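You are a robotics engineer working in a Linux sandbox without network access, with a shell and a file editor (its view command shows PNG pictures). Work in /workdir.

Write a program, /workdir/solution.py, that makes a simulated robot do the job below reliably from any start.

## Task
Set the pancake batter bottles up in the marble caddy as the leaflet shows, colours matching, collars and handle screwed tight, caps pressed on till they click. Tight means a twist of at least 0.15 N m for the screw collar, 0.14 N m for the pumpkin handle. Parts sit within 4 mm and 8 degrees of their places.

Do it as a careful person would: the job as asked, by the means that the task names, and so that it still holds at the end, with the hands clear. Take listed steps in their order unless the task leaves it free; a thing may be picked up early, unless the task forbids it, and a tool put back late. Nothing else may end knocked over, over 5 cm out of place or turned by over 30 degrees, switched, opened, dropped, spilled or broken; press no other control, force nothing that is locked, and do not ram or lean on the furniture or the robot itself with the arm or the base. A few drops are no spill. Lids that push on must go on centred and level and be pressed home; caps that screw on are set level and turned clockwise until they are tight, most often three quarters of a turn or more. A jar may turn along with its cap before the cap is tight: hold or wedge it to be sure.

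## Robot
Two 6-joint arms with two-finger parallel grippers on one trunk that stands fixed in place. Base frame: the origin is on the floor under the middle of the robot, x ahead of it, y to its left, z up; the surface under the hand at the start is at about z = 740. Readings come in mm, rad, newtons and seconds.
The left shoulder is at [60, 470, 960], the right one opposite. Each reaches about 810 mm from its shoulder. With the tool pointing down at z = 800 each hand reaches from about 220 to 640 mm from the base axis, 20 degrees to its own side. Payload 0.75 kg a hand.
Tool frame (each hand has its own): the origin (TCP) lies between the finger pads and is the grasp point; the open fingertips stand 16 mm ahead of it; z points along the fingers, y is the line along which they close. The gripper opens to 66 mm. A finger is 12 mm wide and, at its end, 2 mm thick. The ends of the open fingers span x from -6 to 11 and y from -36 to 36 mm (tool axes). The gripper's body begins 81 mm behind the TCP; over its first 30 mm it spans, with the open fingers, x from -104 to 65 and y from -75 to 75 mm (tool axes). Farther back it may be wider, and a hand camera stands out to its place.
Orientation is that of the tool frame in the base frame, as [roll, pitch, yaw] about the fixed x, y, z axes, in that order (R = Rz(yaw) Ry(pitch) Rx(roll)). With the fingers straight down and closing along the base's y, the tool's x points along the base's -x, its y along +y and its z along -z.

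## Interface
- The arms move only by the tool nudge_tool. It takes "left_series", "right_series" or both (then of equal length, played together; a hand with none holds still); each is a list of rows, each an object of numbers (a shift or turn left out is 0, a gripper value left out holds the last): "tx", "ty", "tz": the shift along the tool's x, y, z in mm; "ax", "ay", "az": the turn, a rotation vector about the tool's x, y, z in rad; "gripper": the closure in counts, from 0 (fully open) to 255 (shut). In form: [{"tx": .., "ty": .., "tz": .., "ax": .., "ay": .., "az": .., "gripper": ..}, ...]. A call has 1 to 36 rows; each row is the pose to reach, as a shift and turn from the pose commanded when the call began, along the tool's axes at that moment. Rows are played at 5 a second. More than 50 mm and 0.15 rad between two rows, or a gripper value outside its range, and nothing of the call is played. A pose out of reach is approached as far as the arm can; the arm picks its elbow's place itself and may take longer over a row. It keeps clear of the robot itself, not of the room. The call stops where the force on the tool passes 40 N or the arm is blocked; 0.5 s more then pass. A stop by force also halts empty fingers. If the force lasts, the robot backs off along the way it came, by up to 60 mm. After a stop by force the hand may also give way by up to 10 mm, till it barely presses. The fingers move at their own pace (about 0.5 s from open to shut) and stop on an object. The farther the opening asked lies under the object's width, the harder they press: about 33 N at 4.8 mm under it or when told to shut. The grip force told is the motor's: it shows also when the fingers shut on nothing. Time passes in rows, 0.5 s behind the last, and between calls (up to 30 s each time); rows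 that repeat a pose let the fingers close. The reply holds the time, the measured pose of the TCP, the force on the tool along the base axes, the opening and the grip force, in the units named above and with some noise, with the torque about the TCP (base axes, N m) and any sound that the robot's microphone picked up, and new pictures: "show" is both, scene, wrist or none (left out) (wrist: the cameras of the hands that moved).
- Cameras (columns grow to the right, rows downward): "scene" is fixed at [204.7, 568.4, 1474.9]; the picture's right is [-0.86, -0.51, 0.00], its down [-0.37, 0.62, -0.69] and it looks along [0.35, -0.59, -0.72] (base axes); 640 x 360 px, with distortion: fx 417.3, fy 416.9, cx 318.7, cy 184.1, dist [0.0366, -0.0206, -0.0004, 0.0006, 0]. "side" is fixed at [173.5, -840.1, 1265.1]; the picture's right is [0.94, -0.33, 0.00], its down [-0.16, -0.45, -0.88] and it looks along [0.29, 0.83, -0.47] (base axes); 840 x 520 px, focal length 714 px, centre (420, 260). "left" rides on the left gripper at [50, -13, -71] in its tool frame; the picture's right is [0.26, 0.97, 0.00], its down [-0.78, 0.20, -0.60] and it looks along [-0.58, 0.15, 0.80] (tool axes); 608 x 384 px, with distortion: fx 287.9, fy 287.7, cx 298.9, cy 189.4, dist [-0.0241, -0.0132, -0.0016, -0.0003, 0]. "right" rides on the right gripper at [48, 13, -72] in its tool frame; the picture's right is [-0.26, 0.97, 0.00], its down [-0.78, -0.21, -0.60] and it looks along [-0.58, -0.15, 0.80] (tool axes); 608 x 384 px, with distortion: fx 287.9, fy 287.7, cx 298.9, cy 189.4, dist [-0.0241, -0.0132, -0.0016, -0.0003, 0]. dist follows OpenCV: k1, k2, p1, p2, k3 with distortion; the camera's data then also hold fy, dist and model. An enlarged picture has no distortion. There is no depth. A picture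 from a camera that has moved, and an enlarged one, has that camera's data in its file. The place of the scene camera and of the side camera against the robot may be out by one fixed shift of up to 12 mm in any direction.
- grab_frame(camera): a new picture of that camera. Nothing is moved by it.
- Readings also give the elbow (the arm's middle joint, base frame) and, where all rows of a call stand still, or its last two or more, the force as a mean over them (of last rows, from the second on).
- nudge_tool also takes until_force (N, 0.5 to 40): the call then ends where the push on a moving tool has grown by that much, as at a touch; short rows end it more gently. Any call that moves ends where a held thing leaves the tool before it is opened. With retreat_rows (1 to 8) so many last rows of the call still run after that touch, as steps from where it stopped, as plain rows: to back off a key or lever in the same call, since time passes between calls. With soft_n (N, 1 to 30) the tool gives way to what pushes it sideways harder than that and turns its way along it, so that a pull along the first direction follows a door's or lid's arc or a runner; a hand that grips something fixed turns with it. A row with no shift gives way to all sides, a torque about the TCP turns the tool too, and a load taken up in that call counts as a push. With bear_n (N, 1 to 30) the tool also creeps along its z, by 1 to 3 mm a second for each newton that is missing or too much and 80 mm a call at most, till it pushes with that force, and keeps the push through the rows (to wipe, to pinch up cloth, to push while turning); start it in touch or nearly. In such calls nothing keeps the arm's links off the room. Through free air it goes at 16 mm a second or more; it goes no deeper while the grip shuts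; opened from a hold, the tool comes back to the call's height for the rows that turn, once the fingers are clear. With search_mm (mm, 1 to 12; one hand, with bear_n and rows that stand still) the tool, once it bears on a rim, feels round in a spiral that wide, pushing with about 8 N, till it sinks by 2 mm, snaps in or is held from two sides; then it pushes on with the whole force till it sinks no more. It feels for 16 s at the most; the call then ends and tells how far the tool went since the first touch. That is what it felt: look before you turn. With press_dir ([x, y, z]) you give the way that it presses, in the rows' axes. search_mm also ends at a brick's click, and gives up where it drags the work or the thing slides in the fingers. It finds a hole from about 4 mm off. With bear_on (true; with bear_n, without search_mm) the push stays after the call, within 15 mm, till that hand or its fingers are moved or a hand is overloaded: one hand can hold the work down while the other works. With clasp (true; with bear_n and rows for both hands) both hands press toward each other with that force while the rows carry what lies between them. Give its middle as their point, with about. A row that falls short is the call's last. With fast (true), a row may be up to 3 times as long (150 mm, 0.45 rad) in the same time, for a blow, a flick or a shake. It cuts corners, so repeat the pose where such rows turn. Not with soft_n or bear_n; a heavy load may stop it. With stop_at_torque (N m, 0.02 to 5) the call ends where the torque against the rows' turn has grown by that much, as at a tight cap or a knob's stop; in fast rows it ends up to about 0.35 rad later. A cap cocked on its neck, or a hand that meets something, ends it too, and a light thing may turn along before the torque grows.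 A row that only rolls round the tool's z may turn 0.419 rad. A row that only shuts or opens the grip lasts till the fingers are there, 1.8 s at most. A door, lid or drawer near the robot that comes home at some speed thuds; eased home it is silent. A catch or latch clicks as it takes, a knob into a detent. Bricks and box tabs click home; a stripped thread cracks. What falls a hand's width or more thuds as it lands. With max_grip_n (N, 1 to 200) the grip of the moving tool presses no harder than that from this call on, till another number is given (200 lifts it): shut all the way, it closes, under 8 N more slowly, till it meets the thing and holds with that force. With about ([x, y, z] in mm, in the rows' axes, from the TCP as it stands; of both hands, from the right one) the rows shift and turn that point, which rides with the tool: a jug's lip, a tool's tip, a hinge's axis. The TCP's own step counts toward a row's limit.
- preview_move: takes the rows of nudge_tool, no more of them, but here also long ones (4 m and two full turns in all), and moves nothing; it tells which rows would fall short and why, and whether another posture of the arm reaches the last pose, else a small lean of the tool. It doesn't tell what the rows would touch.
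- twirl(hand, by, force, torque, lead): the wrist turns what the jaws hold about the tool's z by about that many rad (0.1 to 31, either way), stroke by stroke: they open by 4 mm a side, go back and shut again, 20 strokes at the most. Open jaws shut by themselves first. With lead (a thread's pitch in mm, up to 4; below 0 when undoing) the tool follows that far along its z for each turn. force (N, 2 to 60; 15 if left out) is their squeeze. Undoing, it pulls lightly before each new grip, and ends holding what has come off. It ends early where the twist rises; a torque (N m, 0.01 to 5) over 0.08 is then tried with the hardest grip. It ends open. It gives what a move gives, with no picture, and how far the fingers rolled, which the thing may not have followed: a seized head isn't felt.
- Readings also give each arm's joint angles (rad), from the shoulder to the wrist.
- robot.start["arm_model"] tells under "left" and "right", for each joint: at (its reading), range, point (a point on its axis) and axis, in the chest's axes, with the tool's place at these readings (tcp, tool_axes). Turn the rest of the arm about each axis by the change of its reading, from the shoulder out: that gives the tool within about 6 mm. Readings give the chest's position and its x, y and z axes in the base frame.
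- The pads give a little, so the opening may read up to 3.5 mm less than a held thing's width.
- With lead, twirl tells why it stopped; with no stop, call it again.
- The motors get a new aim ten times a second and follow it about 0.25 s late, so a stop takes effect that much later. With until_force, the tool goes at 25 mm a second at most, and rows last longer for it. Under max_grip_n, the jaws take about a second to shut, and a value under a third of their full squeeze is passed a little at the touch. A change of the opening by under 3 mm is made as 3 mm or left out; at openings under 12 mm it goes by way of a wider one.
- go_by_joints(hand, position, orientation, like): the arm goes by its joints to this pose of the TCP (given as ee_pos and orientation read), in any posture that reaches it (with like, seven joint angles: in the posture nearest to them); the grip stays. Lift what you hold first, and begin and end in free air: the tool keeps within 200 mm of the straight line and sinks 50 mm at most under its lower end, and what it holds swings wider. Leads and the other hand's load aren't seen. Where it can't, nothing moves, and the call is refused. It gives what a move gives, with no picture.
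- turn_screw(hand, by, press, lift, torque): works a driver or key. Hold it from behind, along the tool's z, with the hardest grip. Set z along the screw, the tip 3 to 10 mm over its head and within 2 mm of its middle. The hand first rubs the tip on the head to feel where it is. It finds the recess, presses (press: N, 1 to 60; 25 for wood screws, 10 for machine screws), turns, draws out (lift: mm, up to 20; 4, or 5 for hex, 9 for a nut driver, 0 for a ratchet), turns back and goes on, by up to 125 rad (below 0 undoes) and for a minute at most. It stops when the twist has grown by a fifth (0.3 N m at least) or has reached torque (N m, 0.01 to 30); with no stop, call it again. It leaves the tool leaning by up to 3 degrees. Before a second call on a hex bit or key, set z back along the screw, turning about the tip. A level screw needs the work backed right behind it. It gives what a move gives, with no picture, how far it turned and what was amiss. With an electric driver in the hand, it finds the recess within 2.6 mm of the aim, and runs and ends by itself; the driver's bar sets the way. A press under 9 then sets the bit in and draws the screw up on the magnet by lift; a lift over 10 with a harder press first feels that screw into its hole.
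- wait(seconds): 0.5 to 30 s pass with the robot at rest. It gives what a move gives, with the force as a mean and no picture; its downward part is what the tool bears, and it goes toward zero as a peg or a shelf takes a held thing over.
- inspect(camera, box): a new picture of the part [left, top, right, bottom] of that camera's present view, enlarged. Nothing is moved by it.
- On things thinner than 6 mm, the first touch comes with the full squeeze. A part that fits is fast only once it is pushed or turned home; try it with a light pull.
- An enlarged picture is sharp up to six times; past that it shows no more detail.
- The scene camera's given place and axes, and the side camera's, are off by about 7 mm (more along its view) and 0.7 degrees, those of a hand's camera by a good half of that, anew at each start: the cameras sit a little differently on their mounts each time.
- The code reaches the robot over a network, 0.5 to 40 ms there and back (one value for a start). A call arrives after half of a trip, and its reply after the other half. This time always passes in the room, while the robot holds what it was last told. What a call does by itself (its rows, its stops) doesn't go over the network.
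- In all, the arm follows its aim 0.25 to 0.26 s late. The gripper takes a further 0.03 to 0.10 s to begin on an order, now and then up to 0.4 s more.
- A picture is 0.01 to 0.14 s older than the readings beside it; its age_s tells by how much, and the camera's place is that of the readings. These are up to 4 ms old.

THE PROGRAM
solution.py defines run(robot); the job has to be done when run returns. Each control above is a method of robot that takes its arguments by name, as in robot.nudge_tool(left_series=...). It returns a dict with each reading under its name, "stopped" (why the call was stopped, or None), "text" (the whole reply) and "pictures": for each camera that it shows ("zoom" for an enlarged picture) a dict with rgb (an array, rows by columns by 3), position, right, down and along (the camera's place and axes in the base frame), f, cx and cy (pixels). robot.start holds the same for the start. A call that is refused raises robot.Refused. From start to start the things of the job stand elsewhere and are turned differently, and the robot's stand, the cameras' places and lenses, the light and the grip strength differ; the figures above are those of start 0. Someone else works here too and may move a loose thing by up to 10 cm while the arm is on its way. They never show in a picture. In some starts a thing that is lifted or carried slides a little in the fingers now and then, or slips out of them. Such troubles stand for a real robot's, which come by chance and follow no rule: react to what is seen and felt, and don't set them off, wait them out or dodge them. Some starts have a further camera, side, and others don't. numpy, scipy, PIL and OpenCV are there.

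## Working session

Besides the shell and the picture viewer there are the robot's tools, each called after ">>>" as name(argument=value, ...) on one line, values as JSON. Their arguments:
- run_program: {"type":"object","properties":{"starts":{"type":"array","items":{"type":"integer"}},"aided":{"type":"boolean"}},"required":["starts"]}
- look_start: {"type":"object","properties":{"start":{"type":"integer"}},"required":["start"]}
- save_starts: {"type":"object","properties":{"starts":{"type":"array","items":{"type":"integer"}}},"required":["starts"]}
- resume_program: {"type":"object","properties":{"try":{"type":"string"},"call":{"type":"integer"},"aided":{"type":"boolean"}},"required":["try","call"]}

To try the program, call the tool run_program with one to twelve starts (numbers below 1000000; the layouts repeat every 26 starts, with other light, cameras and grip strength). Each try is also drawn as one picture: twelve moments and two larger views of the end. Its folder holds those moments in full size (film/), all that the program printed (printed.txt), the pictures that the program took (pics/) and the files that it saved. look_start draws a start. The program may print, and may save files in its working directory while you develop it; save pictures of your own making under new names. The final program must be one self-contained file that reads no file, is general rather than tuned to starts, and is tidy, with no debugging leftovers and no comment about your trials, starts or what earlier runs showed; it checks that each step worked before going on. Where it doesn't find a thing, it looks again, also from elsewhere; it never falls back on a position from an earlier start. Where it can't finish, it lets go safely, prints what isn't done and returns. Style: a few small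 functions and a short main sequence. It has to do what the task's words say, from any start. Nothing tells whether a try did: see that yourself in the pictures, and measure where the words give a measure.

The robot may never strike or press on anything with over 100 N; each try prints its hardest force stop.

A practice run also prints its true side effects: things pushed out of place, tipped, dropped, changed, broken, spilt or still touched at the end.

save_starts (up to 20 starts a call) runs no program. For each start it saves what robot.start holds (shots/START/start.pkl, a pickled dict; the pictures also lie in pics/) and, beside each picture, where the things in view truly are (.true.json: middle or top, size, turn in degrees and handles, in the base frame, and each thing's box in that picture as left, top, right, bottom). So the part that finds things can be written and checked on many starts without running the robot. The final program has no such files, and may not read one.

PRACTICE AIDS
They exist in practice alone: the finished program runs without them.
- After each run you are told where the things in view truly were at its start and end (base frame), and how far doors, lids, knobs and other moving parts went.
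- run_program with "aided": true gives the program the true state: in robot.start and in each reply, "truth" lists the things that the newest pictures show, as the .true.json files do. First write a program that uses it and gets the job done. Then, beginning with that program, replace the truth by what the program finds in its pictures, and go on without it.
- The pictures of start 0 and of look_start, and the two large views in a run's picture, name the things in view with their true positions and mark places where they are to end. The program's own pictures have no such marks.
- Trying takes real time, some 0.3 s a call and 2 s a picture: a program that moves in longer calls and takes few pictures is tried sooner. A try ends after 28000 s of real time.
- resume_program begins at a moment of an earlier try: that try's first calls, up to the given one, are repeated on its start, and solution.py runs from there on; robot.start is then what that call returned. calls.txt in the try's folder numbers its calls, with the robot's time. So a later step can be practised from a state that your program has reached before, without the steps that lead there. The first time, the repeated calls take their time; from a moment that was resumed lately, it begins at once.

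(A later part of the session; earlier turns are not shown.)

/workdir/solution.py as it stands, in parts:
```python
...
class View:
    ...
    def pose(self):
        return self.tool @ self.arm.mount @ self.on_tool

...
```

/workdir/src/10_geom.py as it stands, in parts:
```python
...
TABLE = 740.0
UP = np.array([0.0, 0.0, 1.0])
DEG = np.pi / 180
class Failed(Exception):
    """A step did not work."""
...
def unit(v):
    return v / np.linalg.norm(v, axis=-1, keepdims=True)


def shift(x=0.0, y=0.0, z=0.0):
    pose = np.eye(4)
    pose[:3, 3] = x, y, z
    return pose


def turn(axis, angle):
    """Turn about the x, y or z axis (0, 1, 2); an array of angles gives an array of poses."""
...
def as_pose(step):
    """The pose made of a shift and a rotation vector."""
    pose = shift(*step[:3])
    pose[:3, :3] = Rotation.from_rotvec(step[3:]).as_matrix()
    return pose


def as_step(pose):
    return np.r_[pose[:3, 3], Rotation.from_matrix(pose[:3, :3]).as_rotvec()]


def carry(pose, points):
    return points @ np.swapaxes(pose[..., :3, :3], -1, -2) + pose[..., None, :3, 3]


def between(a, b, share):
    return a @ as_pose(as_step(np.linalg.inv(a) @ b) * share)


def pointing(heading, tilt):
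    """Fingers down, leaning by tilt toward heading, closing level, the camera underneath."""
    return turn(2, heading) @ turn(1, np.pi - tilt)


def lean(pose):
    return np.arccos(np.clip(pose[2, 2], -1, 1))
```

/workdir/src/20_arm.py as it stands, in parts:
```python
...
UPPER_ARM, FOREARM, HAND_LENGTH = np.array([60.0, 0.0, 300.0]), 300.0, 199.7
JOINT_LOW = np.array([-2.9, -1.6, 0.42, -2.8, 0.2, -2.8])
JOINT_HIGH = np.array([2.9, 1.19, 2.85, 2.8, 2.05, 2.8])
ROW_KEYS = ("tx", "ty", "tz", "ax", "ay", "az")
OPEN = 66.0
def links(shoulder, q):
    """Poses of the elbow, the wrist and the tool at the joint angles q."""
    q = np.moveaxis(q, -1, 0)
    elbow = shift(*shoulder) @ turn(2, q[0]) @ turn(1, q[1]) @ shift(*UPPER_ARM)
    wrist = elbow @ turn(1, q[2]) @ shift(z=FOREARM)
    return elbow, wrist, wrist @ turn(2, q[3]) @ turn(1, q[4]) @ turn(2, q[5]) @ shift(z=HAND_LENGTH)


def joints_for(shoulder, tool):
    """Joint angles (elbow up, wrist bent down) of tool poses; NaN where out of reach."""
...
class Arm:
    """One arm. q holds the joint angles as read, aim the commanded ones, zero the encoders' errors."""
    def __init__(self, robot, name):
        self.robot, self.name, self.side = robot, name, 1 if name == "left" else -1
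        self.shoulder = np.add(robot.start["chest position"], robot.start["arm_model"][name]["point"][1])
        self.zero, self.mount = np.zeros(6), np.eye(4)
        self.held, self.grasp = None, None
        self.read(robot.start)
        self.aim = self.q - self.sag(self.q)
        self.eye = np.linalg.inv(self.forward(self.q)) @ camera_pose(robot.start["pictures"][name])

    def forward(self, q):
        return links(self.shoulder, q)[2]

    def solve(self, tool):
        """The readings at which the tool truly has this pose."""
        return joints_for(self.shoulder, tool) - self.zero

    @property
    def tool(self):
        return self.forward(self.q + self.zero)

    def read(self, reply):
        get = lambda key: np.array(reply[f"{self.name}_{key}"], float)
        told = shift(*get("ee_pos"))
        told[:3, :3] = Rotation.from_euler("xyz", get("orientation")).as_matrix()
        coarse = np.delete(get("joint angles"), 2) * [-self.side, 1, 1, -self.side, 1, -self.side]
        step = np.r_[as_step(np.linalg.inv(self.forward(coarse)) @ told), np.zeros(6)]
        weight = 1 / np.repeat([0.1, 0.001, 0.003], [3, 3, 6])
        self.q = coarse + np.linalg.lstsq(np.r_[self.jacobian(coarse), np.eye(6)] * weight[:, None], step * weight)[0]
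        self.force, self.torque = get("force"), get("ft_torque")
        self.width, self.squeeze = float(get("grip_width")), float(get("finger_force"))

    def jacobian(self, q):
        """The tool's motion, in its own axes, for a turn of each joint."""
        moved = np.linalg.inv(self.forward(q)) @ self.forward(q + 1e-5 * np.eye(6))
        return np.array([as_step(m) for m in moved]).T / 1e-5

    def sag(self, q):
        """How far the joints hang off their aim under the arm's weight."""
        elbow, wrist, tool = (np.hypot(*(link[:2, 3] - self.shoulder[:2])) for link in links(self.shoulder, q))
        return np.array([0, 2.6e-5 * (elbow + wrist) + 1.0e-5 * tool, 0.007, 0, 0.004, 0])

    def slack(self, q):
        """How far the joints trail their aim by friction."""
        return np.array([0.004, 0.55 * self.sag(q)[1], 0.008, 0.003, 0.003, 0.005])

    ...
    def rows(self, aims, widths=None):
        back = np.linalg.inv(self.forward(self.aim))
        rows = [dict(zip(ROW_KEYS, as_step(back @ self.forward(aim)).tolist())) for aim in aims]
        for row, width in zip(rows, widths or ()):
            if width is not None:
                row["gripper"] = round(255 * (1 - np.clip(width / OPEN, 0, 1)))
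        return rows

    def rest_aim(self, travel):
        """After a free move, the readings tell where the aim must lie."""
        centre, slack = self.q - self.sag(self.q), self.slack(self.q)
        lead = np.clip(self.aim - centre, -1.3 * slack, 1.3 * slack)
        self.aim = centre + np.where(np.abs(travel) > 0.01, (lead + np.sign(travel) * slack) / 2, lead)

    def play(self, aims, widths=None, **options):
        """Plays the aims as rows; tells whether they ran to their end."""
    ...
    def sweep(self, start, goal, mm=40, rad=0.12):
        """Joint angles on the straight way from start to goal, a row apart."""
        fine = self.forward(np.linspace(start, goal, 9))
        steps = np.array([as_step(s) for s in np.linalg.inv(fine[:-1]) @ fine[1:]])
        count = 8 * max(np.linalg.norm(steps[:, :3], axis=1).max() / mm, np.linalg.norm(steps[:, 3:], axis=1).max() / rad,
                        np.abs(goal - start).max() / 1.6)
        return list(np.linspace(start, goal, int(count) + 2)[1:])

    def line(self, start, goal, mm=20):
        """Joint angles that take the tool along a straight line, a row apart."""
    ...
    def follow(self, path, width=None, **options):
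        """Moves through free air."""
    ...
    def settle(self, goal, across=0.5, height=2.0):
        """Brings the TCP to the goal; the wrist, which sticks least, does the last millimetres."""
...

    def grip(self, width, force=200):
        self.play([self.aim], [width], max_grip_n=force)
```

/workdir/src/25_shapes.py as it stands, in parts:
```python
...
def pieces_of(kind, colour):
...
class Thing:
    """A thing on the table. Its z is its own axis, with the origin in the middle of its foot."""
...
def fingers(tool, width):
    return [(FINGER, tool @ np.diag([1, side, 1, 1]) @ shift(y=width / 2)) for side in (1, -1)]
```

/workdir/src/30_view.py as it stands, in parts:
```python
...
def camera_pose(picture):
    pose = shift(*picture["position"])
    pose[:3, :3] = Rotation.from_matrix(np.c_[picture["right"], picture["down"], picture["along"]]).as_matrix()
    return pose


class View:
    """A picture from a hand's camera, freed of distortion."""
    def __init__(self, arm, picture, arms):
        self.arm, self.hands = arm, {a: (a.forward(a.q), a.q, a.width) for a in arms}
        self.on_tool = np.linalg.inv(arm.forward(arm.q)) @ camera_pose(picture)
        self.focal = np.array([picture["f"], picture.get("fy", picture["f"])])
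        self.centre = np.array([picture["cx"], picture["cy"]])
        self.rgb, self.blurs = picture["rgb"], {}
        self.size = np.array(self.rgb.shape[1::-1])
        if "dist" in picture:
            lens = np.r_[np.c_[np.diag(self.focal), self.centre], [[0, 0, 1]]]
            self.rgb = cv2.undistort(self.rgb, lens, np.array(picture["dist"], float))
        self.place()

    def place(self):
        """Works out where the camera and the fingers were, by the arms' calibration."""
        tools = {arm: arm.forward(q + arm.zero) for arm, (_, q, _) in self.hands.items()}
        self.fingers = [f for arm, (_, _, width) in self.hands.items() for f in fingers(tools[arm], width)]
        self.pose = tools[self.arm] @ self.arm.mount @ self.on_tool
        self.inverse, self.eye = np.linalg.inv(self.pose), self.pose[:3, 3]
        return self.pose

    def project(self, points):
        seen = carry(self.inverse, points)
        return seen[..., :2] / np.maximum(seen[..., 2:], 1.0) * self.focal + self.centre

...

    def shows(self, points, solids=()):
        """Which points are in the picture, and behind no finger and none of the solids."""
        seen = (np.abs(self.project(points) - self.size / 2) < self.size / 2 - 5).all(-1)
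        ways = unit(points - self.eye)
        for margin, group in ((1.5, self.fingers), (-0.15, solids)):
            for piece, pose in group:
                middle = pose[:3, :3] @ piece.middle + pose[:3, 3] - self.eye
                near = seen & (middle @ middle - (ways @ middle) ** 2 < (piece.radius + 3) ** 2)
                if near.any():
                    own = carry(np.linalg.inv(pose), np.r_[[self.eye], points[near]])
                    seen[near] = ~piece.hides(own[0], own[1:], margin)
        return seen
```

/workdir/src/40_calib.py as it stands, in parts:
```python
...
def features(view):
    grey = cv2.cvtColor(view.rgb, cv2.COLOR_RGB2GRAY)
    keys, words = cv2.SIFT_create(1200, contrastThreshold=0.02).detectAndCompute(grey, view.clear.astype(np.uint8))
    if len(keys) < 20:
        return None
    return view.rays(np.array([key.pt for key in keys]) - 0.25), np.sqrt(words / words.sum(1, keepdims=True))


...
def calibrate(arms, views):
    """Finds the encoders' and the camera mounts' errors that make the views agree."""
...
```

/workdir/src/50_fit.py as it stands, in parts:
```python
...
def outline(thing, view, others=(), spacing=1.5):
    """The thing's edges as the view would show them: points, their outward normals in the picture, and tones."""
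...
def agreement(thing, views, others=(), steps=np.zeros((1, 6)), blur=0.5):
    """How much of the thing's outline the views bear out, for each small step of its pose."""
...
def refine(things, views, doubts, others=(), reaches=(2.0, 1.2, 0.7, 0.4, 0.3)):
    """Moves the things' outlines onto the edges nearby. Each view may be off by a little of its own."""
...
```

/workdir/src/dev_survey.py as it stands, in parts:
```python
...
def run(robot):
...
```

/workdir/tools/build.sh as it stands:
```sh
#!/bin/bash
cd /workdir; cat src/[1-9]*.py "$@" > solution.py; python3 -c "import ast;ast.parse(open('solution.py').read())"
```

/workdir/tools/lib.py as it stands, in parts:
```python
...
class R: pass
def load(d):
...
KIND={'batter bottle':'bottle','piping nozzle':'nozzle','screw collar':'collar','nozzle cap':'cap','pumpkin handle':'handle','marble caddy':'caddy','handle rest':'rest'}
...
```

View /workdir/tmp/m.png

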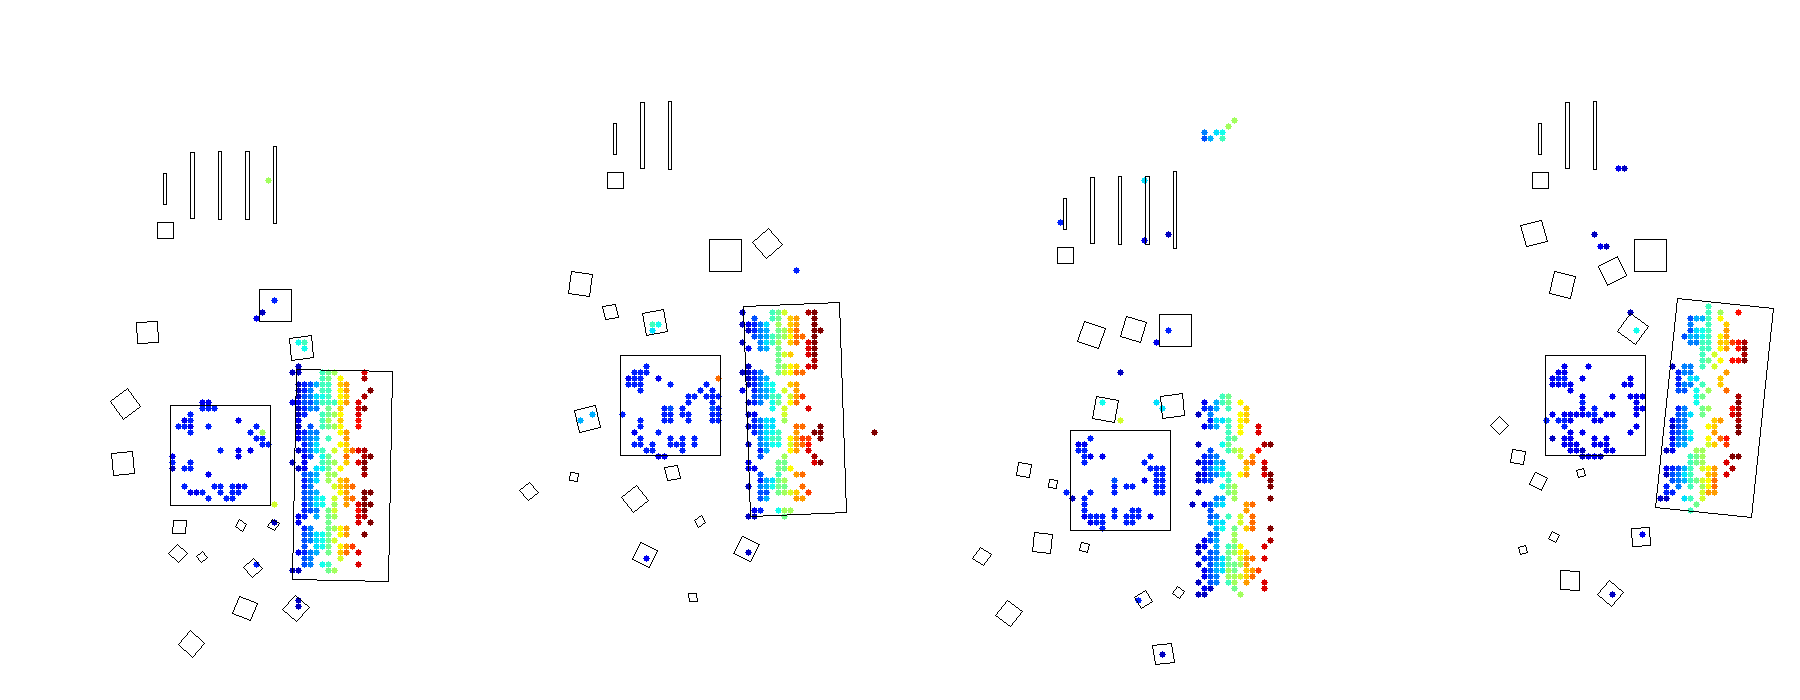

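```bash
cd /workdir && cat > src/60_plan.py <<'EOF'
# ---------------------------------------------------------------- planning

HEADINGS = np.arange(0, 360, 5) * DEG
SLANTS = np.arange(0, 181, 5) * DEG
HOVER = 45.0
# Where a thing is gripped: height on its axis, width there, and how far the fingertips reach past that point.
GRIPS = {"bottle": (98.5, 27.0, 9.0), "nozzle": (34.0, 8.0, 5.0), "collar": (12.0, 38.0, 8.0), "cap": (12.0, 16.0, 7.0),
         "handle": (150.0, 42.0, 13.0)}


def grasp(kind, heading, slant):
    """The tool's pose in the axes of a thing that it grips."""
    height, _, past = GRIPS[kind]
    return shift(z=height) @ pointing(heading, slant) @ shift(x=-2, z=past - 16)


def hand_points(arm, width):
    """Points on the outside of a hand, in the tool's axes."""
    finger = [(x, width / 2 + y, 16 - 66 * t) for t in np.linspace(0, 1, 7) for x, y in
              ((8 + 23 * t, 0), (8 + 23 * t, 2 + 20 * t), (-3 - 22 * t, 2 + 20 * t))]
    finger += [(28, width / 2 + y, -68) for y in (0, 15, 30)]
    rail = [(x, y, z) for x, z in ((28, -81), (28, -103), (-28, -81)) for y in np.linspace(-75, 75, 11)]
    camera = [(x, y - 13 * arm.side, z) for x, z in ((40, -76), (54, -68), (63, -80), (52, -90)) for y in (-8, 0, 8)]
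    body = [(x, y, z) for x, z in ((-65, -81), (-104, -81), (-104, -135), (35, -130), (35, -170)) for y in (-22, 0, 22)]
    return np.array(finger + [(x, -y, z) for x, y, z in finger] + rail + camera + body)


def columns(things):
    """Things as upright columns (x, y, radius, top) that hold them."""
    found = []
    for thing in things:
        for piece in (p for p in thing.pieces if not p.flat):
            points, along = carry(thing.pose, piece.points), piece.points[:, 2]
            count = 1 + int(np.ptp(along) * np.sin(lean(thing.pose)) / 15)
            middles = carry(thing.pose, np.outer(along.min() + np.ptp(along) * (np.arange(count) + 0.5) / count, UP))
            radius = np.linalg.norm(points[:, None, :2] - middles[:, :2], axis=2).min(1).max()
            found += [(*middle[:2], radius, points[:, 2].max()) for middle in middles]
    return np.reshape(found, (-1, 4))


def clearance(points, blocks):
    """The least gap between each set of points and the blocks."""
    gap = np.full(points.shape[:-2], 100.0)
    low, high = points.min(-2), points.max(-2)
    for x, y, radius, top in blocks:
        near = (np.maximum(low[..., :2] - (x, y), (x, y) - high[..., :2]).max(-1) < radius + 40) & (low[..., 2] < top + 40)
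        some = points[near]
        gap[near] = np.minimum(gap[near], np.maximum(np.hypot(some[..., 0] - x, some[..., 1] - y) - radius, some[..., 2] - top).min(-1))
    return gap


def freedom(arm, tools):
    """How far the joints are from their limits at these poses; below 0 where they can't be reached."""
    q = arm.solve(tools)
    return np.nan_to_num(np.minimum(q - JOINT_LOW, JOINT_HIGH - q).min(-1), nan=-1.0)


def ease(arm, tools, width, blocks, rise=HOVER):
    """How comfortably the hand gets down to these poses: 1 is plenty of room, below 0 it can't."""
    room = np.minimum(freedom(arm, tools), freedom(arm, shift(z=rise) @ tools)) / 0.25
    room[np.abs(tools[..., 2, 1]) > 0.1] = -1
    able = room > 0
    points = carry(tools[able], hand_points(arm, width))
    floor = points[..., 2] - TABLE + np.where(hand_points(arm, width)[:, 2] > 0, 8, 0)
    room[able] = np.minimum(room[able], (np.minimum(clearance(points, blocks), floor.min(-1)) - 4) / 12)
    return np.minimum(room, 1 + room / 20)


def opening(kind):
    return min(GRIPS[kind][1] + 20, OPEN)


def grasp_ease(arm, thing, pose, blocks):
    """The ease of each grasp, by slant and heading, on the thing at this pose."""
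    return ease(arm, pose @ grasp(thing.kind, HEADINGS, SLANTS[:, None]), opening(thing.kind), blocks)


def raised(arm, tool, height):
    """The pose lifted to this height, and drawn in where the arm could not reach it."""
    tool = shift(z=max(height - tool[2, 3], 0)) @ tool
    wrist = tool[:3, 3] - HAND_LENGTH * tool[:3, 2] - arm.shoulder
    excess = 1 - np.sqrt(590 ** 2 - wrist[2] ** 2) / np.hypot(*wrist[:2])
    return shift(*(-max(excess, 0) * wrist[:2])) @ tool


def route(arm, goal, blocks):
    """Joint angles that take the hand, and what it holds, to the goal over whatever stands between."""
    points = hand_points(arm, arm.width)
    if arm.held:
        points = np.r_[points, carry(arm.grasp, np.concatenate([piece.points[::5] for piece in arm.held.pieces]))]
    start, best = arm.tool, None
    for height in np.arange(min(start[2, 3], goal[2, 3]), 1080, 15):
        first, last = raised(arm, start, height), raised(arm, goal, height)
        over = arm.forward(np.linspace(arm.solve(first), arm.solve(last), 30) + arm.zero)
        swept = carry(over, points)
        gap = min(clearance(swept, blocks).min(), swept[..., 2].min() - TABLE)
        if not np.isnan(over).any() and (best is None or gap > best[0]):
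            best = gap, first, last
        if best and best[0] > 22:
            break
    if best is None:
        raise Failed(f"no way there for the {arm.name} arm")
    _, first, last = best
    return arm.line(start, first) + arm.sweep(arm.solve(first), arm.solve(last)) + arm.line(last, goal)


EOF
cat > tmp/t8.py <<'EOF'
exec(open('tools/lib.py').read())
import json
def layout(s):
    T={}
    for f in glob.glob(f'shots/{s}/pics/*.true.json'):
        j=json.load(open(f)); j=j if isinstance(j,list) else j.get('things',j)
        for t in j: T[(t['name'],tuple(t.get('centre',t.get('middle'))))]=t
    return list(T.values())
print(open('tools/layouts.py').read()); print(open(glob.glob('shots/0/pics/*.true.json')[0]).read()[:500])
EOF
python3 tmp/t8.py
```

```text
import json,glob,pickle,numpy as np
from PIL import Image
for s in range(26):
    th={}
    for f in glob.glob(f'shots/{s}/pics/*.true.json'):
        for t in json.load(open(f))['things']:
            th[(t['name'],tuple(t['centre']))]=t
    d=pickle.load(open(f'shots/{s}/start.pkl','rb'))
    print('==',s,list(d['pictures']),d['left_ee_pos'],d['right_ee_pos'],d['chest position'],d['arm_model']['left']['point'][1])
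    names=sorted(set(k[0] for k in th))
    for n in names:
        print('   ',n,' '.join(f"({t['centre'][0]:.0f},{t['centre'][1]:.0f},{t['centre'][2]:.0f}|{t['yaw']:.0f})" for k,t in th.items() if k[0]==n), set(tuple(t['size']) for k,t in th.items() if k[0]==n))

{"time_s": 0.0, "things": [{"name": "batter bottle", "centre": [351.0, 92.0, 795.0], "size": [44.0, 44.0, 110.0], "yaw": -144.0, "tilt": 0, "foot_top_z": [740.0, 850.0], "box": [302, 201, 342, 276]}, {"name": "piping nozzle", "centre": [606.0, -236.0, 759.0], "size": [26.0, 26.0, 38.0], "yaw": 133.0, "tilt": 0, "foot_top_z": [740.0, 778.0], "box": [577, 331, 599, 364]}, {"name": "batter bottle", "centre": [703.0, 204.0, 795.0], "size": [44.0, 44.0, 110.0], "yaw": 6.0, "tilt": 0, "foot_top_z": [7
```

```bash
cd /workdir && cat >> tools/lib.py <<'EOF'
import json
def layout(s):
    T={}
    fs=sorted(glob.glob(f'/workdir/shots/{s}/pics/*.true.json'),key=lambda f:-sum(t['name'] in KIND for t in json.load(open(f))['things']))
    for f in fs:
        for t in json.load(open(f))['things']: T[(t['name'],tuple(t['centre']))]=t
    things=[]; cols={k:['orange','green','purple'] for k in('bottle','collar','cap')}; blocks=[]
    c=[t for t in T.values() if t['name']=='marble caddy'][0]['centre']
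    for t in T.values():
        k=KIND.get(t['name'])
        if k in(None,'rest'): continue
        P=shift(*t['centre'][:2],740)@turn(2,0 if k=='caddy' else t['yaw']*DEG)
        if k=='handle': P=shift(*t['centre'])@turn(2,(t['yaw']-90)*DEG)@turn(1,t['tilt']*DEG)@shift(z=-87.5)
        things.append(Thing(k,cols[k].pop(0) if k in cols else None,P))
    things.append(Thing('rest',None,shift(c[0]+110,c[1]+300,740)))
    L=[t for t in T.values() if t['name']=='leaflet' and abs(t['centre'][1]-c[1])<200]
    P=shift(*L[0]['centre'][:2])@turn(2,(L[0]['yaw']+90)*DEG) if L else shift(c[0]+245,c[1]+20)
    for y in np.linspace(-200,200,21):
        for h in np.linspace(20,265,10): blocks.append((*carry(P,np.array([[-96+h*.57,y,0]]))[0,:2],14,740+h))
    for x in np.arange(-110,130,27):
        for y in np.arange(470,620,27): blocks.append((c[0]+x,c[1]+y,15,845 if x>-70 else 785))
    r=R(); r.start=pickle.load(open(f'/workdir/shots/{s}/start.pkl','rb'))
    return [Arm(r,'left'),Arm(r,'right')],things,np.array(blocks)
EOF
cat > tmp/t8.py <<'EOF'
exec(open('tools/lib.py').read())
SEAT={'bottle':8,'nozzle':110,'collar':94,'cap':130}
for s in range(26):
    arms,things,clutter=layout(s); cad=[t for t in things if t.kind=='caddy'][0]; out=[]; t0=time.time(); done=[]
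    for k in('bottle','nozzle','collar','cap','handle'):
        for c in COLOURS if k!='handle' else [None]:
            cand=[t for t in things if t.kind==k and t.colour in(c,None) and t not in done]
            if not cand: out.append('   ?  '); continue
            t=cand[0]; done.append(t); dst=cad.pose@(shift(*POCKETS[c],SEAT[k]) if c else shift(z=35))
            oth=[o for o in things if o is not t]; B=np.r_[columns(oth),clutter]
            B2=np.r_[columns([o for o in oth if o is cad or np.linalg.norm(o.pose[:2,3]-dst[:2,3])>5]),clutter]
            best=(-9,); bs=-9; bd=-9; span=0
            for a in arms:
                E1,E2=grasp_ease(a,t,t.pose,B),grasp_ease(a,t,dst,B2); n=4 if k=='bottle' else 72
                E=np.minimum(E1.reshape(37,n,-1).max(1),E2.reshape(37,n,-1).max(1)); i=np.unravel_index(E.argmax(),E.shape)
                best=max(best,(E.max(),a.name[0],i[0]*5)); bs=max(bs,E1.max()); bd=max(bd,E2.max())
                ok=np.tile(E2>0.05,2); run=np.zeros(37)
                for col in ok.T: run=(run+1)*col; span=max(span,run.max())
            out.append((f'{best[0]:.1f}{best[1]}{best[2]:<2}' if best[0]>0 else f'X{bs:.0f},{bd:.0f}  '[:6])+(f'/{int(span*5-5):<3}' if k in('collar','handle') else ''))
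            t.pose=dst
    print(f'{s:2}',' '.join(out),round(time.time()-t0))
EOF
python3 tmp/t8.py
```

```text
 0 1.0r45 1.1l45 1.1l30 1.1r45 1.1r20 1.1r40 0.5r40/10  0.6r10/150 0.5r50/140 0.6r50 0.6r50 0.6r50 0.9l45/100 1
 1 1.1l40 1.1l30 1.1l20 1.1l40 1.1l25 0.6r60 X1,1  /60  0.5r50/120 0.0r55/315 0.6l25 0.6r50 0.5r55 X-1,1 /140 1
 2 0.9r50 0.6l55 1.1l35 1.1r40 1.1r20 1.1r35 0.5r50/25  0.7r0 /315 0.5r20/115 0.6r30 0.7r10 0.6r25 X-0,1 /130 1
 3 1.1l55 1.1l40 1.1l35 0.9l40 1.1l45 1.1l30 X1,1  /20  0.5r50/95  X1,1  /155 X1,1   0.6r50 X1,1   0.9l80/110 1
 4 1.0r45 1.1l50 0.8l60 1.1r45 1.1r30 1.1r35 0.5r40/10  0.6r10/150 0.5r50/140 0.6r50 0.6r15 0.6r50 0.9l45/100 1
 5 1.1l35 X-0,1  1.1l20 0.3r65 1.1r40 1.1l15 0.5l50/60  0.5r50/120 0.0r55/315 0.5l50 0.6r50 0.5r55 X-1,1 /140 1
 6 0.8l55 1.1l50 1.1l30 1.0r40 1.1r25 1.1r40 0.5r40/10  0.6r10/150 0.5r50/140 0.6r50 0.6r15 0.6r50 0.1l90/100 1
 7 0.9l50 1.1l35 1.1l25 0.9r60 1.1r35 1.0r50 X1,1  /20  0.5r20/125 0.5r50/170 0.6r50 0.6r25 0.6r50 0.9l80/115 1
 8 0.8l55 1.1r30 1.1l30 1.0r50 1.1r25 1.1r40 0.5r40/10  0.6r10/150 0.5r50/140 0.6r50 0.6r30 0.6l20 X-1,1 /100 1
 9 1.1l40 1.1l30 1.1l20 0.3r65 1.1r40 0.6r60 X1,1  /60  0.6l15/120 0.7l0 /315 0.6l50 0.6r50 0.5r55 X-0,1 /140 1
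10 0.8l55 1.1l50 1.1l30 1.1r45 1.1r30 1.1r40 0.5r40/10  0.6r10/150 0.5r50/140 0.6r50 0.6r15 0.6r50 0.9l75/100 1
11 X1,1   0.2l60 1.1l45 1.1r55 1.1r30 1.1r35 0.4r40/5   0.6r15/140 0.5r50/90  0.6r50 0.6r15 0.6r50 0.8l60/95  1
12 1.1l45 1.1l35 1.1l25 0.8r55 1.1r35 1.1r50 X1,1  /20  0.5r20/125 0.5r50/170 0.6r50 0.6r25 0.6r50 0.6l60/115 1
13 1.1l40 1.1l30 1.1l20 0.3r65 1.1r40 0.6r60 X0,1  /60  0.5r50/120 0.6l15/315 X0,1   0.6r50 0.5r55 0.9l80/140 1
14 0.4l60 0.7l55 1.1l35 0.6l65 1.1r30 1.1r35 0.5r50/25  0.7r0 /315 0.5r20/115 0.6r30 0.7r5  0.6r25 X-0,1 /130 1
15 1.1r35 0.8r50 1.0l40 1.1r30 1.1r15 1.1r30 0.5r50/85  0.7r0 /315 0.6r10/140 0.6r25 0.8r0  0.6r15 0.7l75/145 1
16 0.5l55 1.1l30 1.1l20 0.5l55 1.1r40 0.7l45 0.5l50/60  0.6l15/120 0.0r55/315 X0,1   0.6r40 0.5r55 X-0,1 /140 1
17 0.8l55 1.1r40 1.1l30 1.1r45 1.1r30 1.1r40 0.5r40/10  0.6r10/150 0.5r50/140 0.6r50 0.6r15 0.6r50 0.9l45/100 1
18 0.8l55 X-0,1  1.1l30 1.1r45 1.1r30 1.1r50 0.5r40/10  0.6r10/150 0.5r50/140 0.6r50 0.6r15 0.6r50 1.0l55/100 1
19 0.8l55 1.1l50 1.1l30 1.1r45 1.1r30 1.1r45 0.5r40/10  0.6r10/150 0.5r50/140 0.6r50 0.6r15 0.6r50 0.9l45/100 1
20 0.8l55 1.1l50 1.1l30 1.1r45 1.1r30 1.1r40 0.5r40/10  0.6r10/150 0.5r50/140 0.6r50 0.6r15 0.6r50 X-1,1 /100 1
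21 1.1l45 1.1l35 1.1l25 0.9r60 1.1r35 1.1r50 X1,1  /20  0.5r20/125 0.5r50/170 0.2r50 0.6r25 0.6r50 0.9l45/115 1
22 1.1l40 1.1l30 1.1l20 0.3r65 1.1r55 0.6r60 0.5l50/60  0.6l15/120 0.7l0 /315 X1,1   0.6r50 0.5r55 X-0,1 /140 1
23 0.8l50 1.1l50 1.1l30 1.1r45 1.1r30 1.1r40 0.5r40/10  0.6r10/150 0.5r50/140 0.6r50 0.4r45 0.6r50 0.7l80/100 1
24 1.1l40 1.1l30 1.1l20 0.3r65 1.1r40 0.9l40 X1,1  /60  0.5r50/120 0.7l0 /315 0.6l25 0.6r50 0.5r55 X-1,1 /140 1
25 0.8l55 1.1l50 1.1l30 1.1r45 1.1r30 1.1r40 0.5r40/10  0.6r10/150 0.6l15/140 0.6r50 0.6r15 0.6r50 0.9l80/100 1
```

```bash
cd /workdir && python3 - <<'EOF'
s=open('src/20_arm.py').read()
s=s.replace("self.zero, self.mount = np.zeros(6), np.eye(4)","self.zero, self.mount, self.stand = np.zeros(6), np.eye(4), np.eye(4)")
s=s.replace("return links(self.shoulder, q)[2]","return self.stand @ links(self.shoulder, q)[2]")
s=s.replace("return joints_for(self.shoulder, tool) - self.zero","return joints_for(self.shoulder, np.linalg.inv(self.stand) @ tool) - self.zero")
s=s.replace("np.linalg.inv(self.forward(coarse)) @ told)","np.linalg.inv(self.forward(coarse)) @ self.stand @ told)")
s=s.replace('''    def grip(self, width, force=200):''','''    def strain(self, q, force):
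        """How far the aim has to lie beyond q for the tool to push down with this force."""
        torque = -force * (self.forward(q)[:3, :3] @ self.jacobian(q)[:3])[2] / 1000
        return torque / STIFFNESS

    def grip(self, width, force=200):''')
s=s.replace('ROW_KEYS =','STIFFNESS = np.array([43.0, 265.0, 227.0, 10.4, 37.0, 10.4])\nROW_KEYS =')
open('src/20_arm.py','w').write(s)
s=open('src/30_view.py').read()
s=s.replace("{a: (a.forward(a.q), a.q, a.width) for a in arms}","{a: (a.q, a.width) for a in arms}").replace("(_, q, _)","(q, _)").replace("(_, _, width)","(_, width)")
s=s.replace("np.linalg.inv(arm.forward(arm.q)) @ camera_pose(picture)","np.linalg.inv(arm.forward(arm.q)) @ arm.stand @ camera_pose(picture)")
s=s.replace('''    def shows(self''','''    @property
    def clear(self):
        """A mask of what the hand's own fingers leave free."""
        mask = np.ones(self.rgb.shape[:2], np.uint8)
        for piece, pose in self.fingers[:2]:
            cv2.fillConvexPoly(mask, cv2.convexHull(self.project(carry(pose, piece.points)).astype(np.int32)), 0)
        return cv2.erode(mask, np.ones((25, 25)))

    def shows(self''')
s=s.replace("{a: (a.q, a.width) for a in arms}","{a: (a.q, a.width) for a in (arm, *arms)}")
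open('src/30_view.py','w').write(s)
s=open('src/40_calib.py').read()
s=s.replace("view.clear.astype(np.uint8)","view.clear")
open('src/40_calib.py','w').write(s)
EOF
cat > src/70_cell.py <<'EOF'
# ---------------------------------------------------------------- the work cell

# Survey poses of the left hand, mirrored for the right: x, y, z, then heading inward, tilt and roll in degrees.
SURVEY = [(270, 170, 1020, 25, -10, 0), (380, 140, 1000, 0, 5, 0), (440, 160, 930, 12, 35, 0), (480, 135, 920, 68, 38, 0),
          (490, 230, 960, 45, 15, 25), (560, 330, 960, 25, 15, -20), (560, 420, 970, -15, 10, 0), (420, 400, 940, 50, 30, 0),
          (290, 420, 1020, 5, -5, 0), (250, 300, 1000, 70, 0, 0), (350, 260, 930, 20, 15, -45), (330, 200, 1060, 40, 15, 30)]
PARK = (330, 400, 1000, 20, 10, 0)


def station(arm, x, y, z, heading, tilt, roll):
    return shift(x, arm.side * y, z) @ pointing(-arm.side * heading * DEG, tilt * DEG) @ turn(2, arm.side * roll * DEG)


class Cell:
    """The robot, and what it knows of the table."""

    def __init__(self, robot):
        self.robot, self.arms = robot, [Arm(robot, "left"), Arm(robot, "right")]
        self.things, self.clutter = [], np.zeros((0, 4))

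    def other(self, arm):
        return self.arms[arm is self.arms[0]]

    def besides(self, *things):
        return [thing for thing in self.things if thing not in things]

    def blocks(self, *without):
        return np.r_[columns(self.besides(*without)), self.clutter]

    def go(self, arm, goal, width=None):
        return arm.follow(route(arm, goal, self.blocks(arm.held)), width)

    def park(self, arm):
        self.go(arm, station(arm, *PARK), OPEN)

    def survey(self, stations):
        """Moves both hands through the stations, and gives the pictures from each."""
        views = []
        for place in stations:
            paths = [arm.sweep(arm.q, arm.solve(station(arm, *place))) for arm in self.arms]
            aims = [arm.aims(path + path[-1:] * (max(map(len, paths)) + 1 - len(path))) for arm, path in zip(self.arms, paths)]
            reply = self.robot.nudge_tool(**{arm.name + "_series": arm.rows(a) for arm, a in zip(self.arms, aims)}, show="wrist")
            for arm, path, a in zip(self.arms, paths, aims):
                arm.aim, travel = a[-1], path[-1] - arm.q
                arm.read(reply)
                arm.rest_aim(travel)
            views += [View(arm, reply["pictures"][arm.name], self.arms) for arm in self.arms]
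        return views

    def close_ups(self, arms, point, span):
        """An enlarged picture from each of the hands, span high around the point."""
        reply, views = self.robot.wait(seconds=0.5), []
        for arm in self.arms:
            arm.read(reply)
        for arm in arms:
            picture = self.robot.start["pictures"][arm.name]
            size = np.array(picture["rgb"].shape[1::-1])
            seen = carry(np.linalg.inv(arm.tool @ arm.mount @ arm.eye), point[None])[0]
            half = size / 2 * np.clip(span * picture["f"] / seen[2] / size[1], 1 / 6, 1)
            middle = np.clip(seen[:2] / seen[2] * picture["f"] + [picture["cx"], picture["cy"]], half, size - half)
            zoom = self.robot.inspect(camera=arm.name, box=np.r_[middle - half, middle + half].round().astype(int).tolist())
            views.append(View(arm, zoom["pictures"]["zoom"], self.arms))
        return views

    def watch(self, arm, point, thing):
        """Brings the idle hand's camera to a clear view of the point, across the working hand's own view."""
        worker = self.other(arm)
        taken = carry(worker.tool, hand_points(worker, worker.width))
        blocks = np.r_[self.blocks(), np.c_[taken[::4, :2], np.full(len(taken[::4]), 25), taken[::4, 2] + 100]]
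        heading, tilt, far = np.meshgrid(HEADINGS, np.arange(10, 50, 10) * DEG, (170, 210, 260, 320))
        tools = pointing(heading.ravel(), tilt.ravel())
        ways = (tools @ arm.eye)[:, :3, :3] @ unit(np.array([0, -0.25, 1]))
        eyes = point - ways * far.ravel()[:, None]
        tools[:, :3, 3] += eyes - (tools @ arm.eye)[:, :3, 3]
        own = unit(point - (worker.tool @ worker.eye)[:3, 3])
        score = np.linalg.norm(np.cross(ways, own), axis=1) + np.hypot(*ways[:, :2].T) - far.ravel() / 400
        score = np.where(ease(arm, tools, OPEN, blocks, 0) > 0.9, score, -9)
        sights = np.linspace(point - 45 * ways, eyes, 30, axis=1)
        score += np.minimum(clearance(sights, self.blocks(thing, worker.held)), 15) / 15
        self.go(arm, tools[score.argmax()], OPEN)


EOF
cat > tools/dev.py <<'EOF'
import pickle, time, os, copy
np.set_printoptions(precision=2, suppress=True, linewidth=170)
def log(*a): print(*a, file=open('log.txt','a'))
KIND={'batter bottle':'bottle','piping nozzle':'nozzle','screw collar':'collar','nozzle cap':'cap','pumpkin handle':'handle','marble caddy':'caddy','handle rest':'rest'}
class Spy:
    def __init__(s,robot): s.r=robot; s.start=robot.start; s.Refused=robot.Refused; s.n=0; s.truth={}; s.last={}; s.cell=None; s.t=0
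    def __getattr__(s,k):
        if k.startswith('__'): raise AttributeError(k)
        f=getattr(s.r,k)
        def call(**kw):
            r=f(**kw); s.n+=1; s.t=r.get('time_s',s.t)
            for t in r.get('truth',[]) or []: s.truth[(t['name'],tuple(t['centre']))]=t
            if r.get('truth'): s.last=r['truth']
            snd=[l for l in r['text'].split('\n') if 'sound' in l.lower() or 'hear' in l.lower() or 'microph' in l.lower()]
            if r.get('stopped') or snd: log('   !',s.n,k,r.get('stopped'),snd)
            print(s.n,k,{a:(len(b) if a.endswith('series') else b) for a,b in kw.items()},'\n',r['text'],file=open('texts.txt','a'))
            return r
        return call
def save(cell,name,**extra):
    r=cell.robot; cell.robot=None
    for a in cell.arms: a.robot=None; a.reply=None
    st={k:v for k,v in r.start.items() if k in('pictures','arm_model')}
    pickle.dump((cell,st,extra),open(name+'.pkl','wb')); log('== saved',name,'call',r.n,'t',r.t)
    cell.robot=r
    for a in cell.arms: a.robot=r
def restore(robot,path):
    class U(pickle.Unpickler):
        def find_class(s,m,n): return globals()[n] if n in('Cell','Arm','Thing','Piece','View') else super().find_class(m,n)
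    cell,st,extra=U(open(path,'rb')).load(); r=Spy(robot); r.start=st; cell.robot=r
    for a in cell.arms: a.robot=r
    for t in cell.things: t.pieces=pieces_of(t.kind,t.colour)
    return cell,extra
def draw(view,things,others=(),off=(0,0),gamma=0.8):
    im=(255*(view.rgb/255.)**gamma).astype(np.uint8)
    for t in things:
        p,n,_=outline(t,view,[o for o in (*things,*others) if o is not t])
        for u in view.project(p)+np.array(off)*view.focal: cv2.circle(im,tuple((u*16).astype(int).tolist()),12,(255,0,0),-1,cv2.LINE_AA,4)
    return im
SH=[0]
def shot(name,views,things,others=(),offs=None):
    SH[0]+=1
    cv2.imwrite(f'v{SH[0]:03}_{name}.png',np.hstack([draw(v,things,others,(0,0) if offs is None else offs[i]) for i,v in enumerate(views)])[...,::-1])
def from_truth(truth,views):
    c=[t for t in truth if t['name']=='marble caddy'][0]
    T=Thing('caddy',pose=shift(*c['centre'][:2],740)); P0=T.pose
    g=np.array([(x,y,z,0,0,0) for x in range(-15,16,3) for y in range(-15,16,3) for z in range(-6,7,3)],float)
    T.pose=T.pose@as_pose(g[agreement(T,views,steps=g,blur=1.5).argmax()]); refine([T],views,[[10,10,10,.05,.05,.05]])
    W=T.pose@np.linalg.inv(P0); things=[T]
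    g=np.array([(x,y,z,0,0,0) for x in range(-4,5,2) for y in range(-4,5,2) for z in range(-2,3,2)],float)
    for t in truth:
        k=KIND.get(t['name'])
        if k in(None,'caddy'): continue
        P=W@shift(*t['centre'][:2],740)@turn(2,t['yaw']*DEG)
        if k=='handle': P=W@shift(*t['centre'])@turn(2,(t['yaw']-90)*DEG)@turn(1,t['tilt']*DEG)@shift(z=-87.5)
        best=max((Thing(k,c,P) for c in (COLOURS if k in('bottle','collar','cap') else [None])),key=lambda o:agreement(o,views,steps=g,blur=1).max())
        best.pose=P@as_pose(g[agreement(best,views,steps=g,blur=1).argmax()]); things.append(best)
    for T in things[1:]:
        refine([T],views,[[5,5,5,.003,.003,.1 if T.kind in('bottle','rest') else 1e-4] if T.kind!='handle' else [5,5,5,.1,.1,1e-4]],[o for o in things if o is not T])
    return things
def begin(robot):
    r=Spy(robot); cell=Cell(r); views=cell.survey(SURVEY); calibrate(cell.arms,views)
    for t in robot.start['truth']: r.truth[(t['name'],tuple(t['centre']))]=t
    cell.things=from_truth(list(r.truth.values()),views)
    F=np.array([t.pose[:3,3] for t in cell.things if t.kind!='handle']); a,b,c=np.linalg.lstsq(np.c_[F[:,:2],np.ones(len(F))],F[:,2])[0]
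    S=shift(z=TABLE)@as_pose(np.r_[0,0,0,-b,a,0])@shift(z=-c)
    for arm in cell.arms: arm.stand=S
    for t in cell.things:
        t.pose=S@t.pose
        if t.kind!='handle': t.pose=shift(*t.pose[:2,3],TABLE)@turn(2,np.arctan2(t.pose[1,0],t.pose[0,0]))
    c=cell.things[0].pose[:3,3]
    cell.clutter=np.array([(c[0]+145+h*.57,c[1]+y,14,740+h) for y in np.linspace(-240,220,24) for h in np.linspace(20,265,10)])
    for arm in cell.arms: cell.park(arm)
    return cell
def get(cell,kind,colour=None): return [t for t in cell.things if t.kind==kind and t.colour==colour]
EOF
cat > src/dev_a.py <<'EOF'
def plan(cell,t,dst,base=(),arms=None):
    best=(-9,)
    for a in arms or cell.arms:
        E1,E2=grasp_ease(a,t,t.pose,cell.blocks(t)),grasp_ease(a,t,dst,cell.blocks(t,*base)); n=4 if t.kind=='bottle' else 72
        A,B=E1.reshape(37,n,-1),E2.reshape(37,n,-1)
        E=np.minimum(A.max(1),B.max(1)); i,j=np.unravel_index(E.argmax(),E.shape)
        if E.max()>best[0]: best=(E.max(),a,SLANTS[i],HEADINGS.reshape(n,-1)[A[i,:,j].argmax(),j],HEADINGS.reshape(n,-1)[B[i,:,j].argmax(),j])
    log('plan',t,best[0],best[1].name,np.degrees(best[2:])); return best[1:]
def pick(cell,arm,t,heading,slant,force=200):
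    G=grasp(t.kind,heading,slant); cell.go(arm,shift(z=HOVER)@t.pose@G,OPEN)
    pt=(t.pose@G)[:3,3]; V=cell.close_ups([arm],pt-10*UP,70); P=t.pose
    a0=agreement(t,V,cell.besides(t)); off,sd=refine([t],V,[[2,2,.5,.002,.002,.02 if t.kind=='bottle' else 1e-4]],cell.besides(t))
    log('hover look',t,a0,agreement(t,V,cell.besides(t)),as_step(np.linalg.inv(P)@t.pose),sd[:3]); shot('hover',V,[t],cell.besides(t),off)
    T=t.pose@G; arm.follow(arm.line(arm.tool,shift(z=15)@T),opening(t.kind)); arm.settle(shift(z=15)@T,1.5,4)
    arm.follow(arm.line(arm.tool,T,5)); arm.settle(T,1.0,1.2); log('at grasp',arm.tool[:3,3]-T[:3,3],arm.force)
    arm.grip(0,force); log('gripped',arm.width,arm.squeeze,arm.tool[:3,3]-T[:3,3])
    arm.held,arm.grasp=t,np.linalg.inv(arm.tool)@t.pose
    arm.follow(arm.line(arm.tool,shift(z=HOVER)@T)); log('lifted',arm.width,arm.force,arm.tool[:3,3]-T[:3,3])
def align(cell,arm,t,base,seat,gap,span,rounds=2):
    for k in range(rounds):
        t.pose=arm.tool@arm.grasp; pt=(base.pose@seat)[:3,3]
        V=cell.close_ups([arm,cell.other(arm)],(pt+t.pose[:3,3])/2+span/6*UP,span); t.pose=P=arm.tool@arm.grasp; B=base.pose
        off,sd=refine([t,base],V,[[3,3,3,.05,.05,.05 if t.kind=='bottle' else 1e-4],[1,1,.5,.003,.003,.003]],cell.besides(t,base))
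        arm.grasp=np.linalg.inv(arm.tool)@t.pose; shot('align',V,[t,base],cell.besides(t,base),off)
        rel=np.linalg.inv(base.pose@seat)@t.pose; spin=np.arctan2(rel[1,0],rel[0,0])
        d=[1,1,1,57,57,57]; log('align',t,'inhand',as_step(np.linalg.inv(P)@t.pose)*d,'base',as_step(np.linalg.inv(B)@base.pose)*d,'off',off.ravel()*288,'\n      rel',rel[:3,3],np.degrees(rel[:2,2]),np.degrees(spin),'sd',sd[:6]*d,agreement(t,V,cell.besides(t)),agreement(base,V,cell.besides(base)))
        if t.kind=='bottle': spin=np.round(spin/(np.pi/2))*np.pi/2
        S=base.pose@seat@turn(2,spin)@np.linalg.inv(arm.grasp)
        if k<rounds-1 or 1: arm.settle(shift(z=gap)@S,0.4,2.5); log('   settled',arm.tool[:3,3]-S[:3,3])
    return S
def lower(arm,S,heights):
    for h in heights:
        T=shift(z=h)@S; arm.follow(arm.line(arm.tool,T,3)); log('   down',h,arm.tool[:3,3]-S[:3,3],arm.force,arm.torque,arm.width)
def push(arm,S,forces):
    q=arm.solve(S)
    for f in forces:
        aim=q-arm.sag(q)+arm.strain(q,f)+np.sign(arm.strain(q,1))*arm.slack(q)*[0,1,1,0,0,0]
        arm.play(list(np.linspace(arm.aim,aim,4)[1:])+[aim]*2); log('   push',f,arm.tool[:3,3]-S[:3,3],np.degrees(as_step(np.linalg.inv(S)@arm.tool)[3:]),arm.force,arm.torque,arm.width)
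        pickle.dump((arm.q,arm.aim,arm.force,arm.torque,arm.forward(arm.q),arm.jacobian(arm.q),arm.sag(arm.q)),open('push.pkl','ab'))
def let_go(cell,arm,t):
    aim=arm.q-arm.sag(arm.q); arm.play(list(np.linspace(arm.aim,aim,3)[1:])); t.pose=arm.tool@arm.grasp; arm.grip(opening(t.kind)); arm.held=None
    arm.follow(arm.line(arm.tool,shift(z=HOVER)@arm.tool))
def run(robot):
    cell=begin(robot); save(cell,'s0'); cad=cell.things[0]
    for c in COLOURS:
        t=get(cell,'bottle',c)[0]; seat=shift(*POCKETS[c],CADDY_TOP)
        arm,slant,h0,h1=plan(cell,t,cad.pose@seat@shift(z=-25)); obs=cell.other(arm)
        cell.park(obs); pick(cell,arm,t,h0,slant)
        cell.go(arm,shift(z=15)@cad.pose@seat@grasp('bottle',h1,slant)); t.pose=arm.tool@arm.grasp
        cell.watch(obs,(cad.pose@seat)[:3,3]+45*UP,cad); save(cell,'b_'+c)
        S=align(cell,arm,t,cad,seat,8,190)
        lower(arm,S,[3,-4,-12,-20,-28,-34]); push(arm,arm.tool,[2,5]); let_go(cell,arm,t)
        V=cell.close_ups([obs],t.pose[:3,3]+70*UP,150); off,sd=refine([t,cad],V,[[2,2,2,.02,.02,.02],[1,1,.5,.003,.003,.003]],cell.besides(t,cad)); shot('done',V,[t,cad],cell.besides(t,cad),off)
        log('placed',as_step(np.linalg.inv(cad.pose)@t.pose)*[1,1,1,57,57,57]); cell.park(obs); cell.park(arm)
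    save(cell,'s1')
EOF
tools/build.sh tools/dev.py src/dev_a.py; cat runs/010_start0/calls.txt | tail -3; python3 -c "
import pickle
s,l,z=pickle.load(open('runs/010_start0/log.pkl','rb')); print(l[0].keys()); print(l[0]['text'])"
```

```text
56 83.1 s nudge_tool
57 84.2 s nudge_tool
58 86.0 s nudge_tool
dict_keys(['stopped', 'text', 'time_s', 'left_ee_pos', 'left_orientation', 'left_force', 'left_ft_torque', 'left_grip_width', 'left_finger_force', 'left_joint angles', 'left_elbow', 'right_ee_pos', 'right_orientation', 'right_force', 'right_ft_torque', 'right_grip_width', 'right_finger_force', 'right_joint angles', 'right_elbow', "left joints allow a turn about the tool's z of", "right joints allow a turn about the tool's z of", 'chest position', 'chest axes', 'truth', 'pictures'])
time_s: 1.8
left_ee_pos: [270.2, 169.5, 1017.6]
left_orientation: [3.136, -0.176, 2.71]
left_force: [1.9, -2.6, 0.6]
left_ft_torque: [-0.01, -0.02, 0.04]
left_grip_width: 66.0
left_finger_force: 0.2
left_joint angles: [0.918, 0.136, 0.0, 1.552, 0.079, 1.613, 0.483]
left_elbow: [121.1, 391.1, 1248.9]
right_ee_pos: [269.7, -171.4, 1016.5]
right_orientation: [3.141, -0.176, -2.709]
right_force: [1.6, 2.1, 0.5]
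right_ft_torque: [0.04, -0.02, -0.02]
right_grip_width: 66.0
right_finger_force: 0.0
right_joint angles: [0.913, 0.131, 0.0, 1.564, 0.082, 1.606, 0.476]
right_elbow: [120.0, -391.8, 1249.8]
left joints allow a turn about the tool's z of: [3.491, -2.443]
right joints allow a turn about the tool's z of: [2.443, -3.491]
chest position: [0.1, -0.1, 960.0]
chest axes: [[1.0, 0.0, 0.0], [0.0, 1.0, 0.0], [0.0, 0.0, 1.0]]
```

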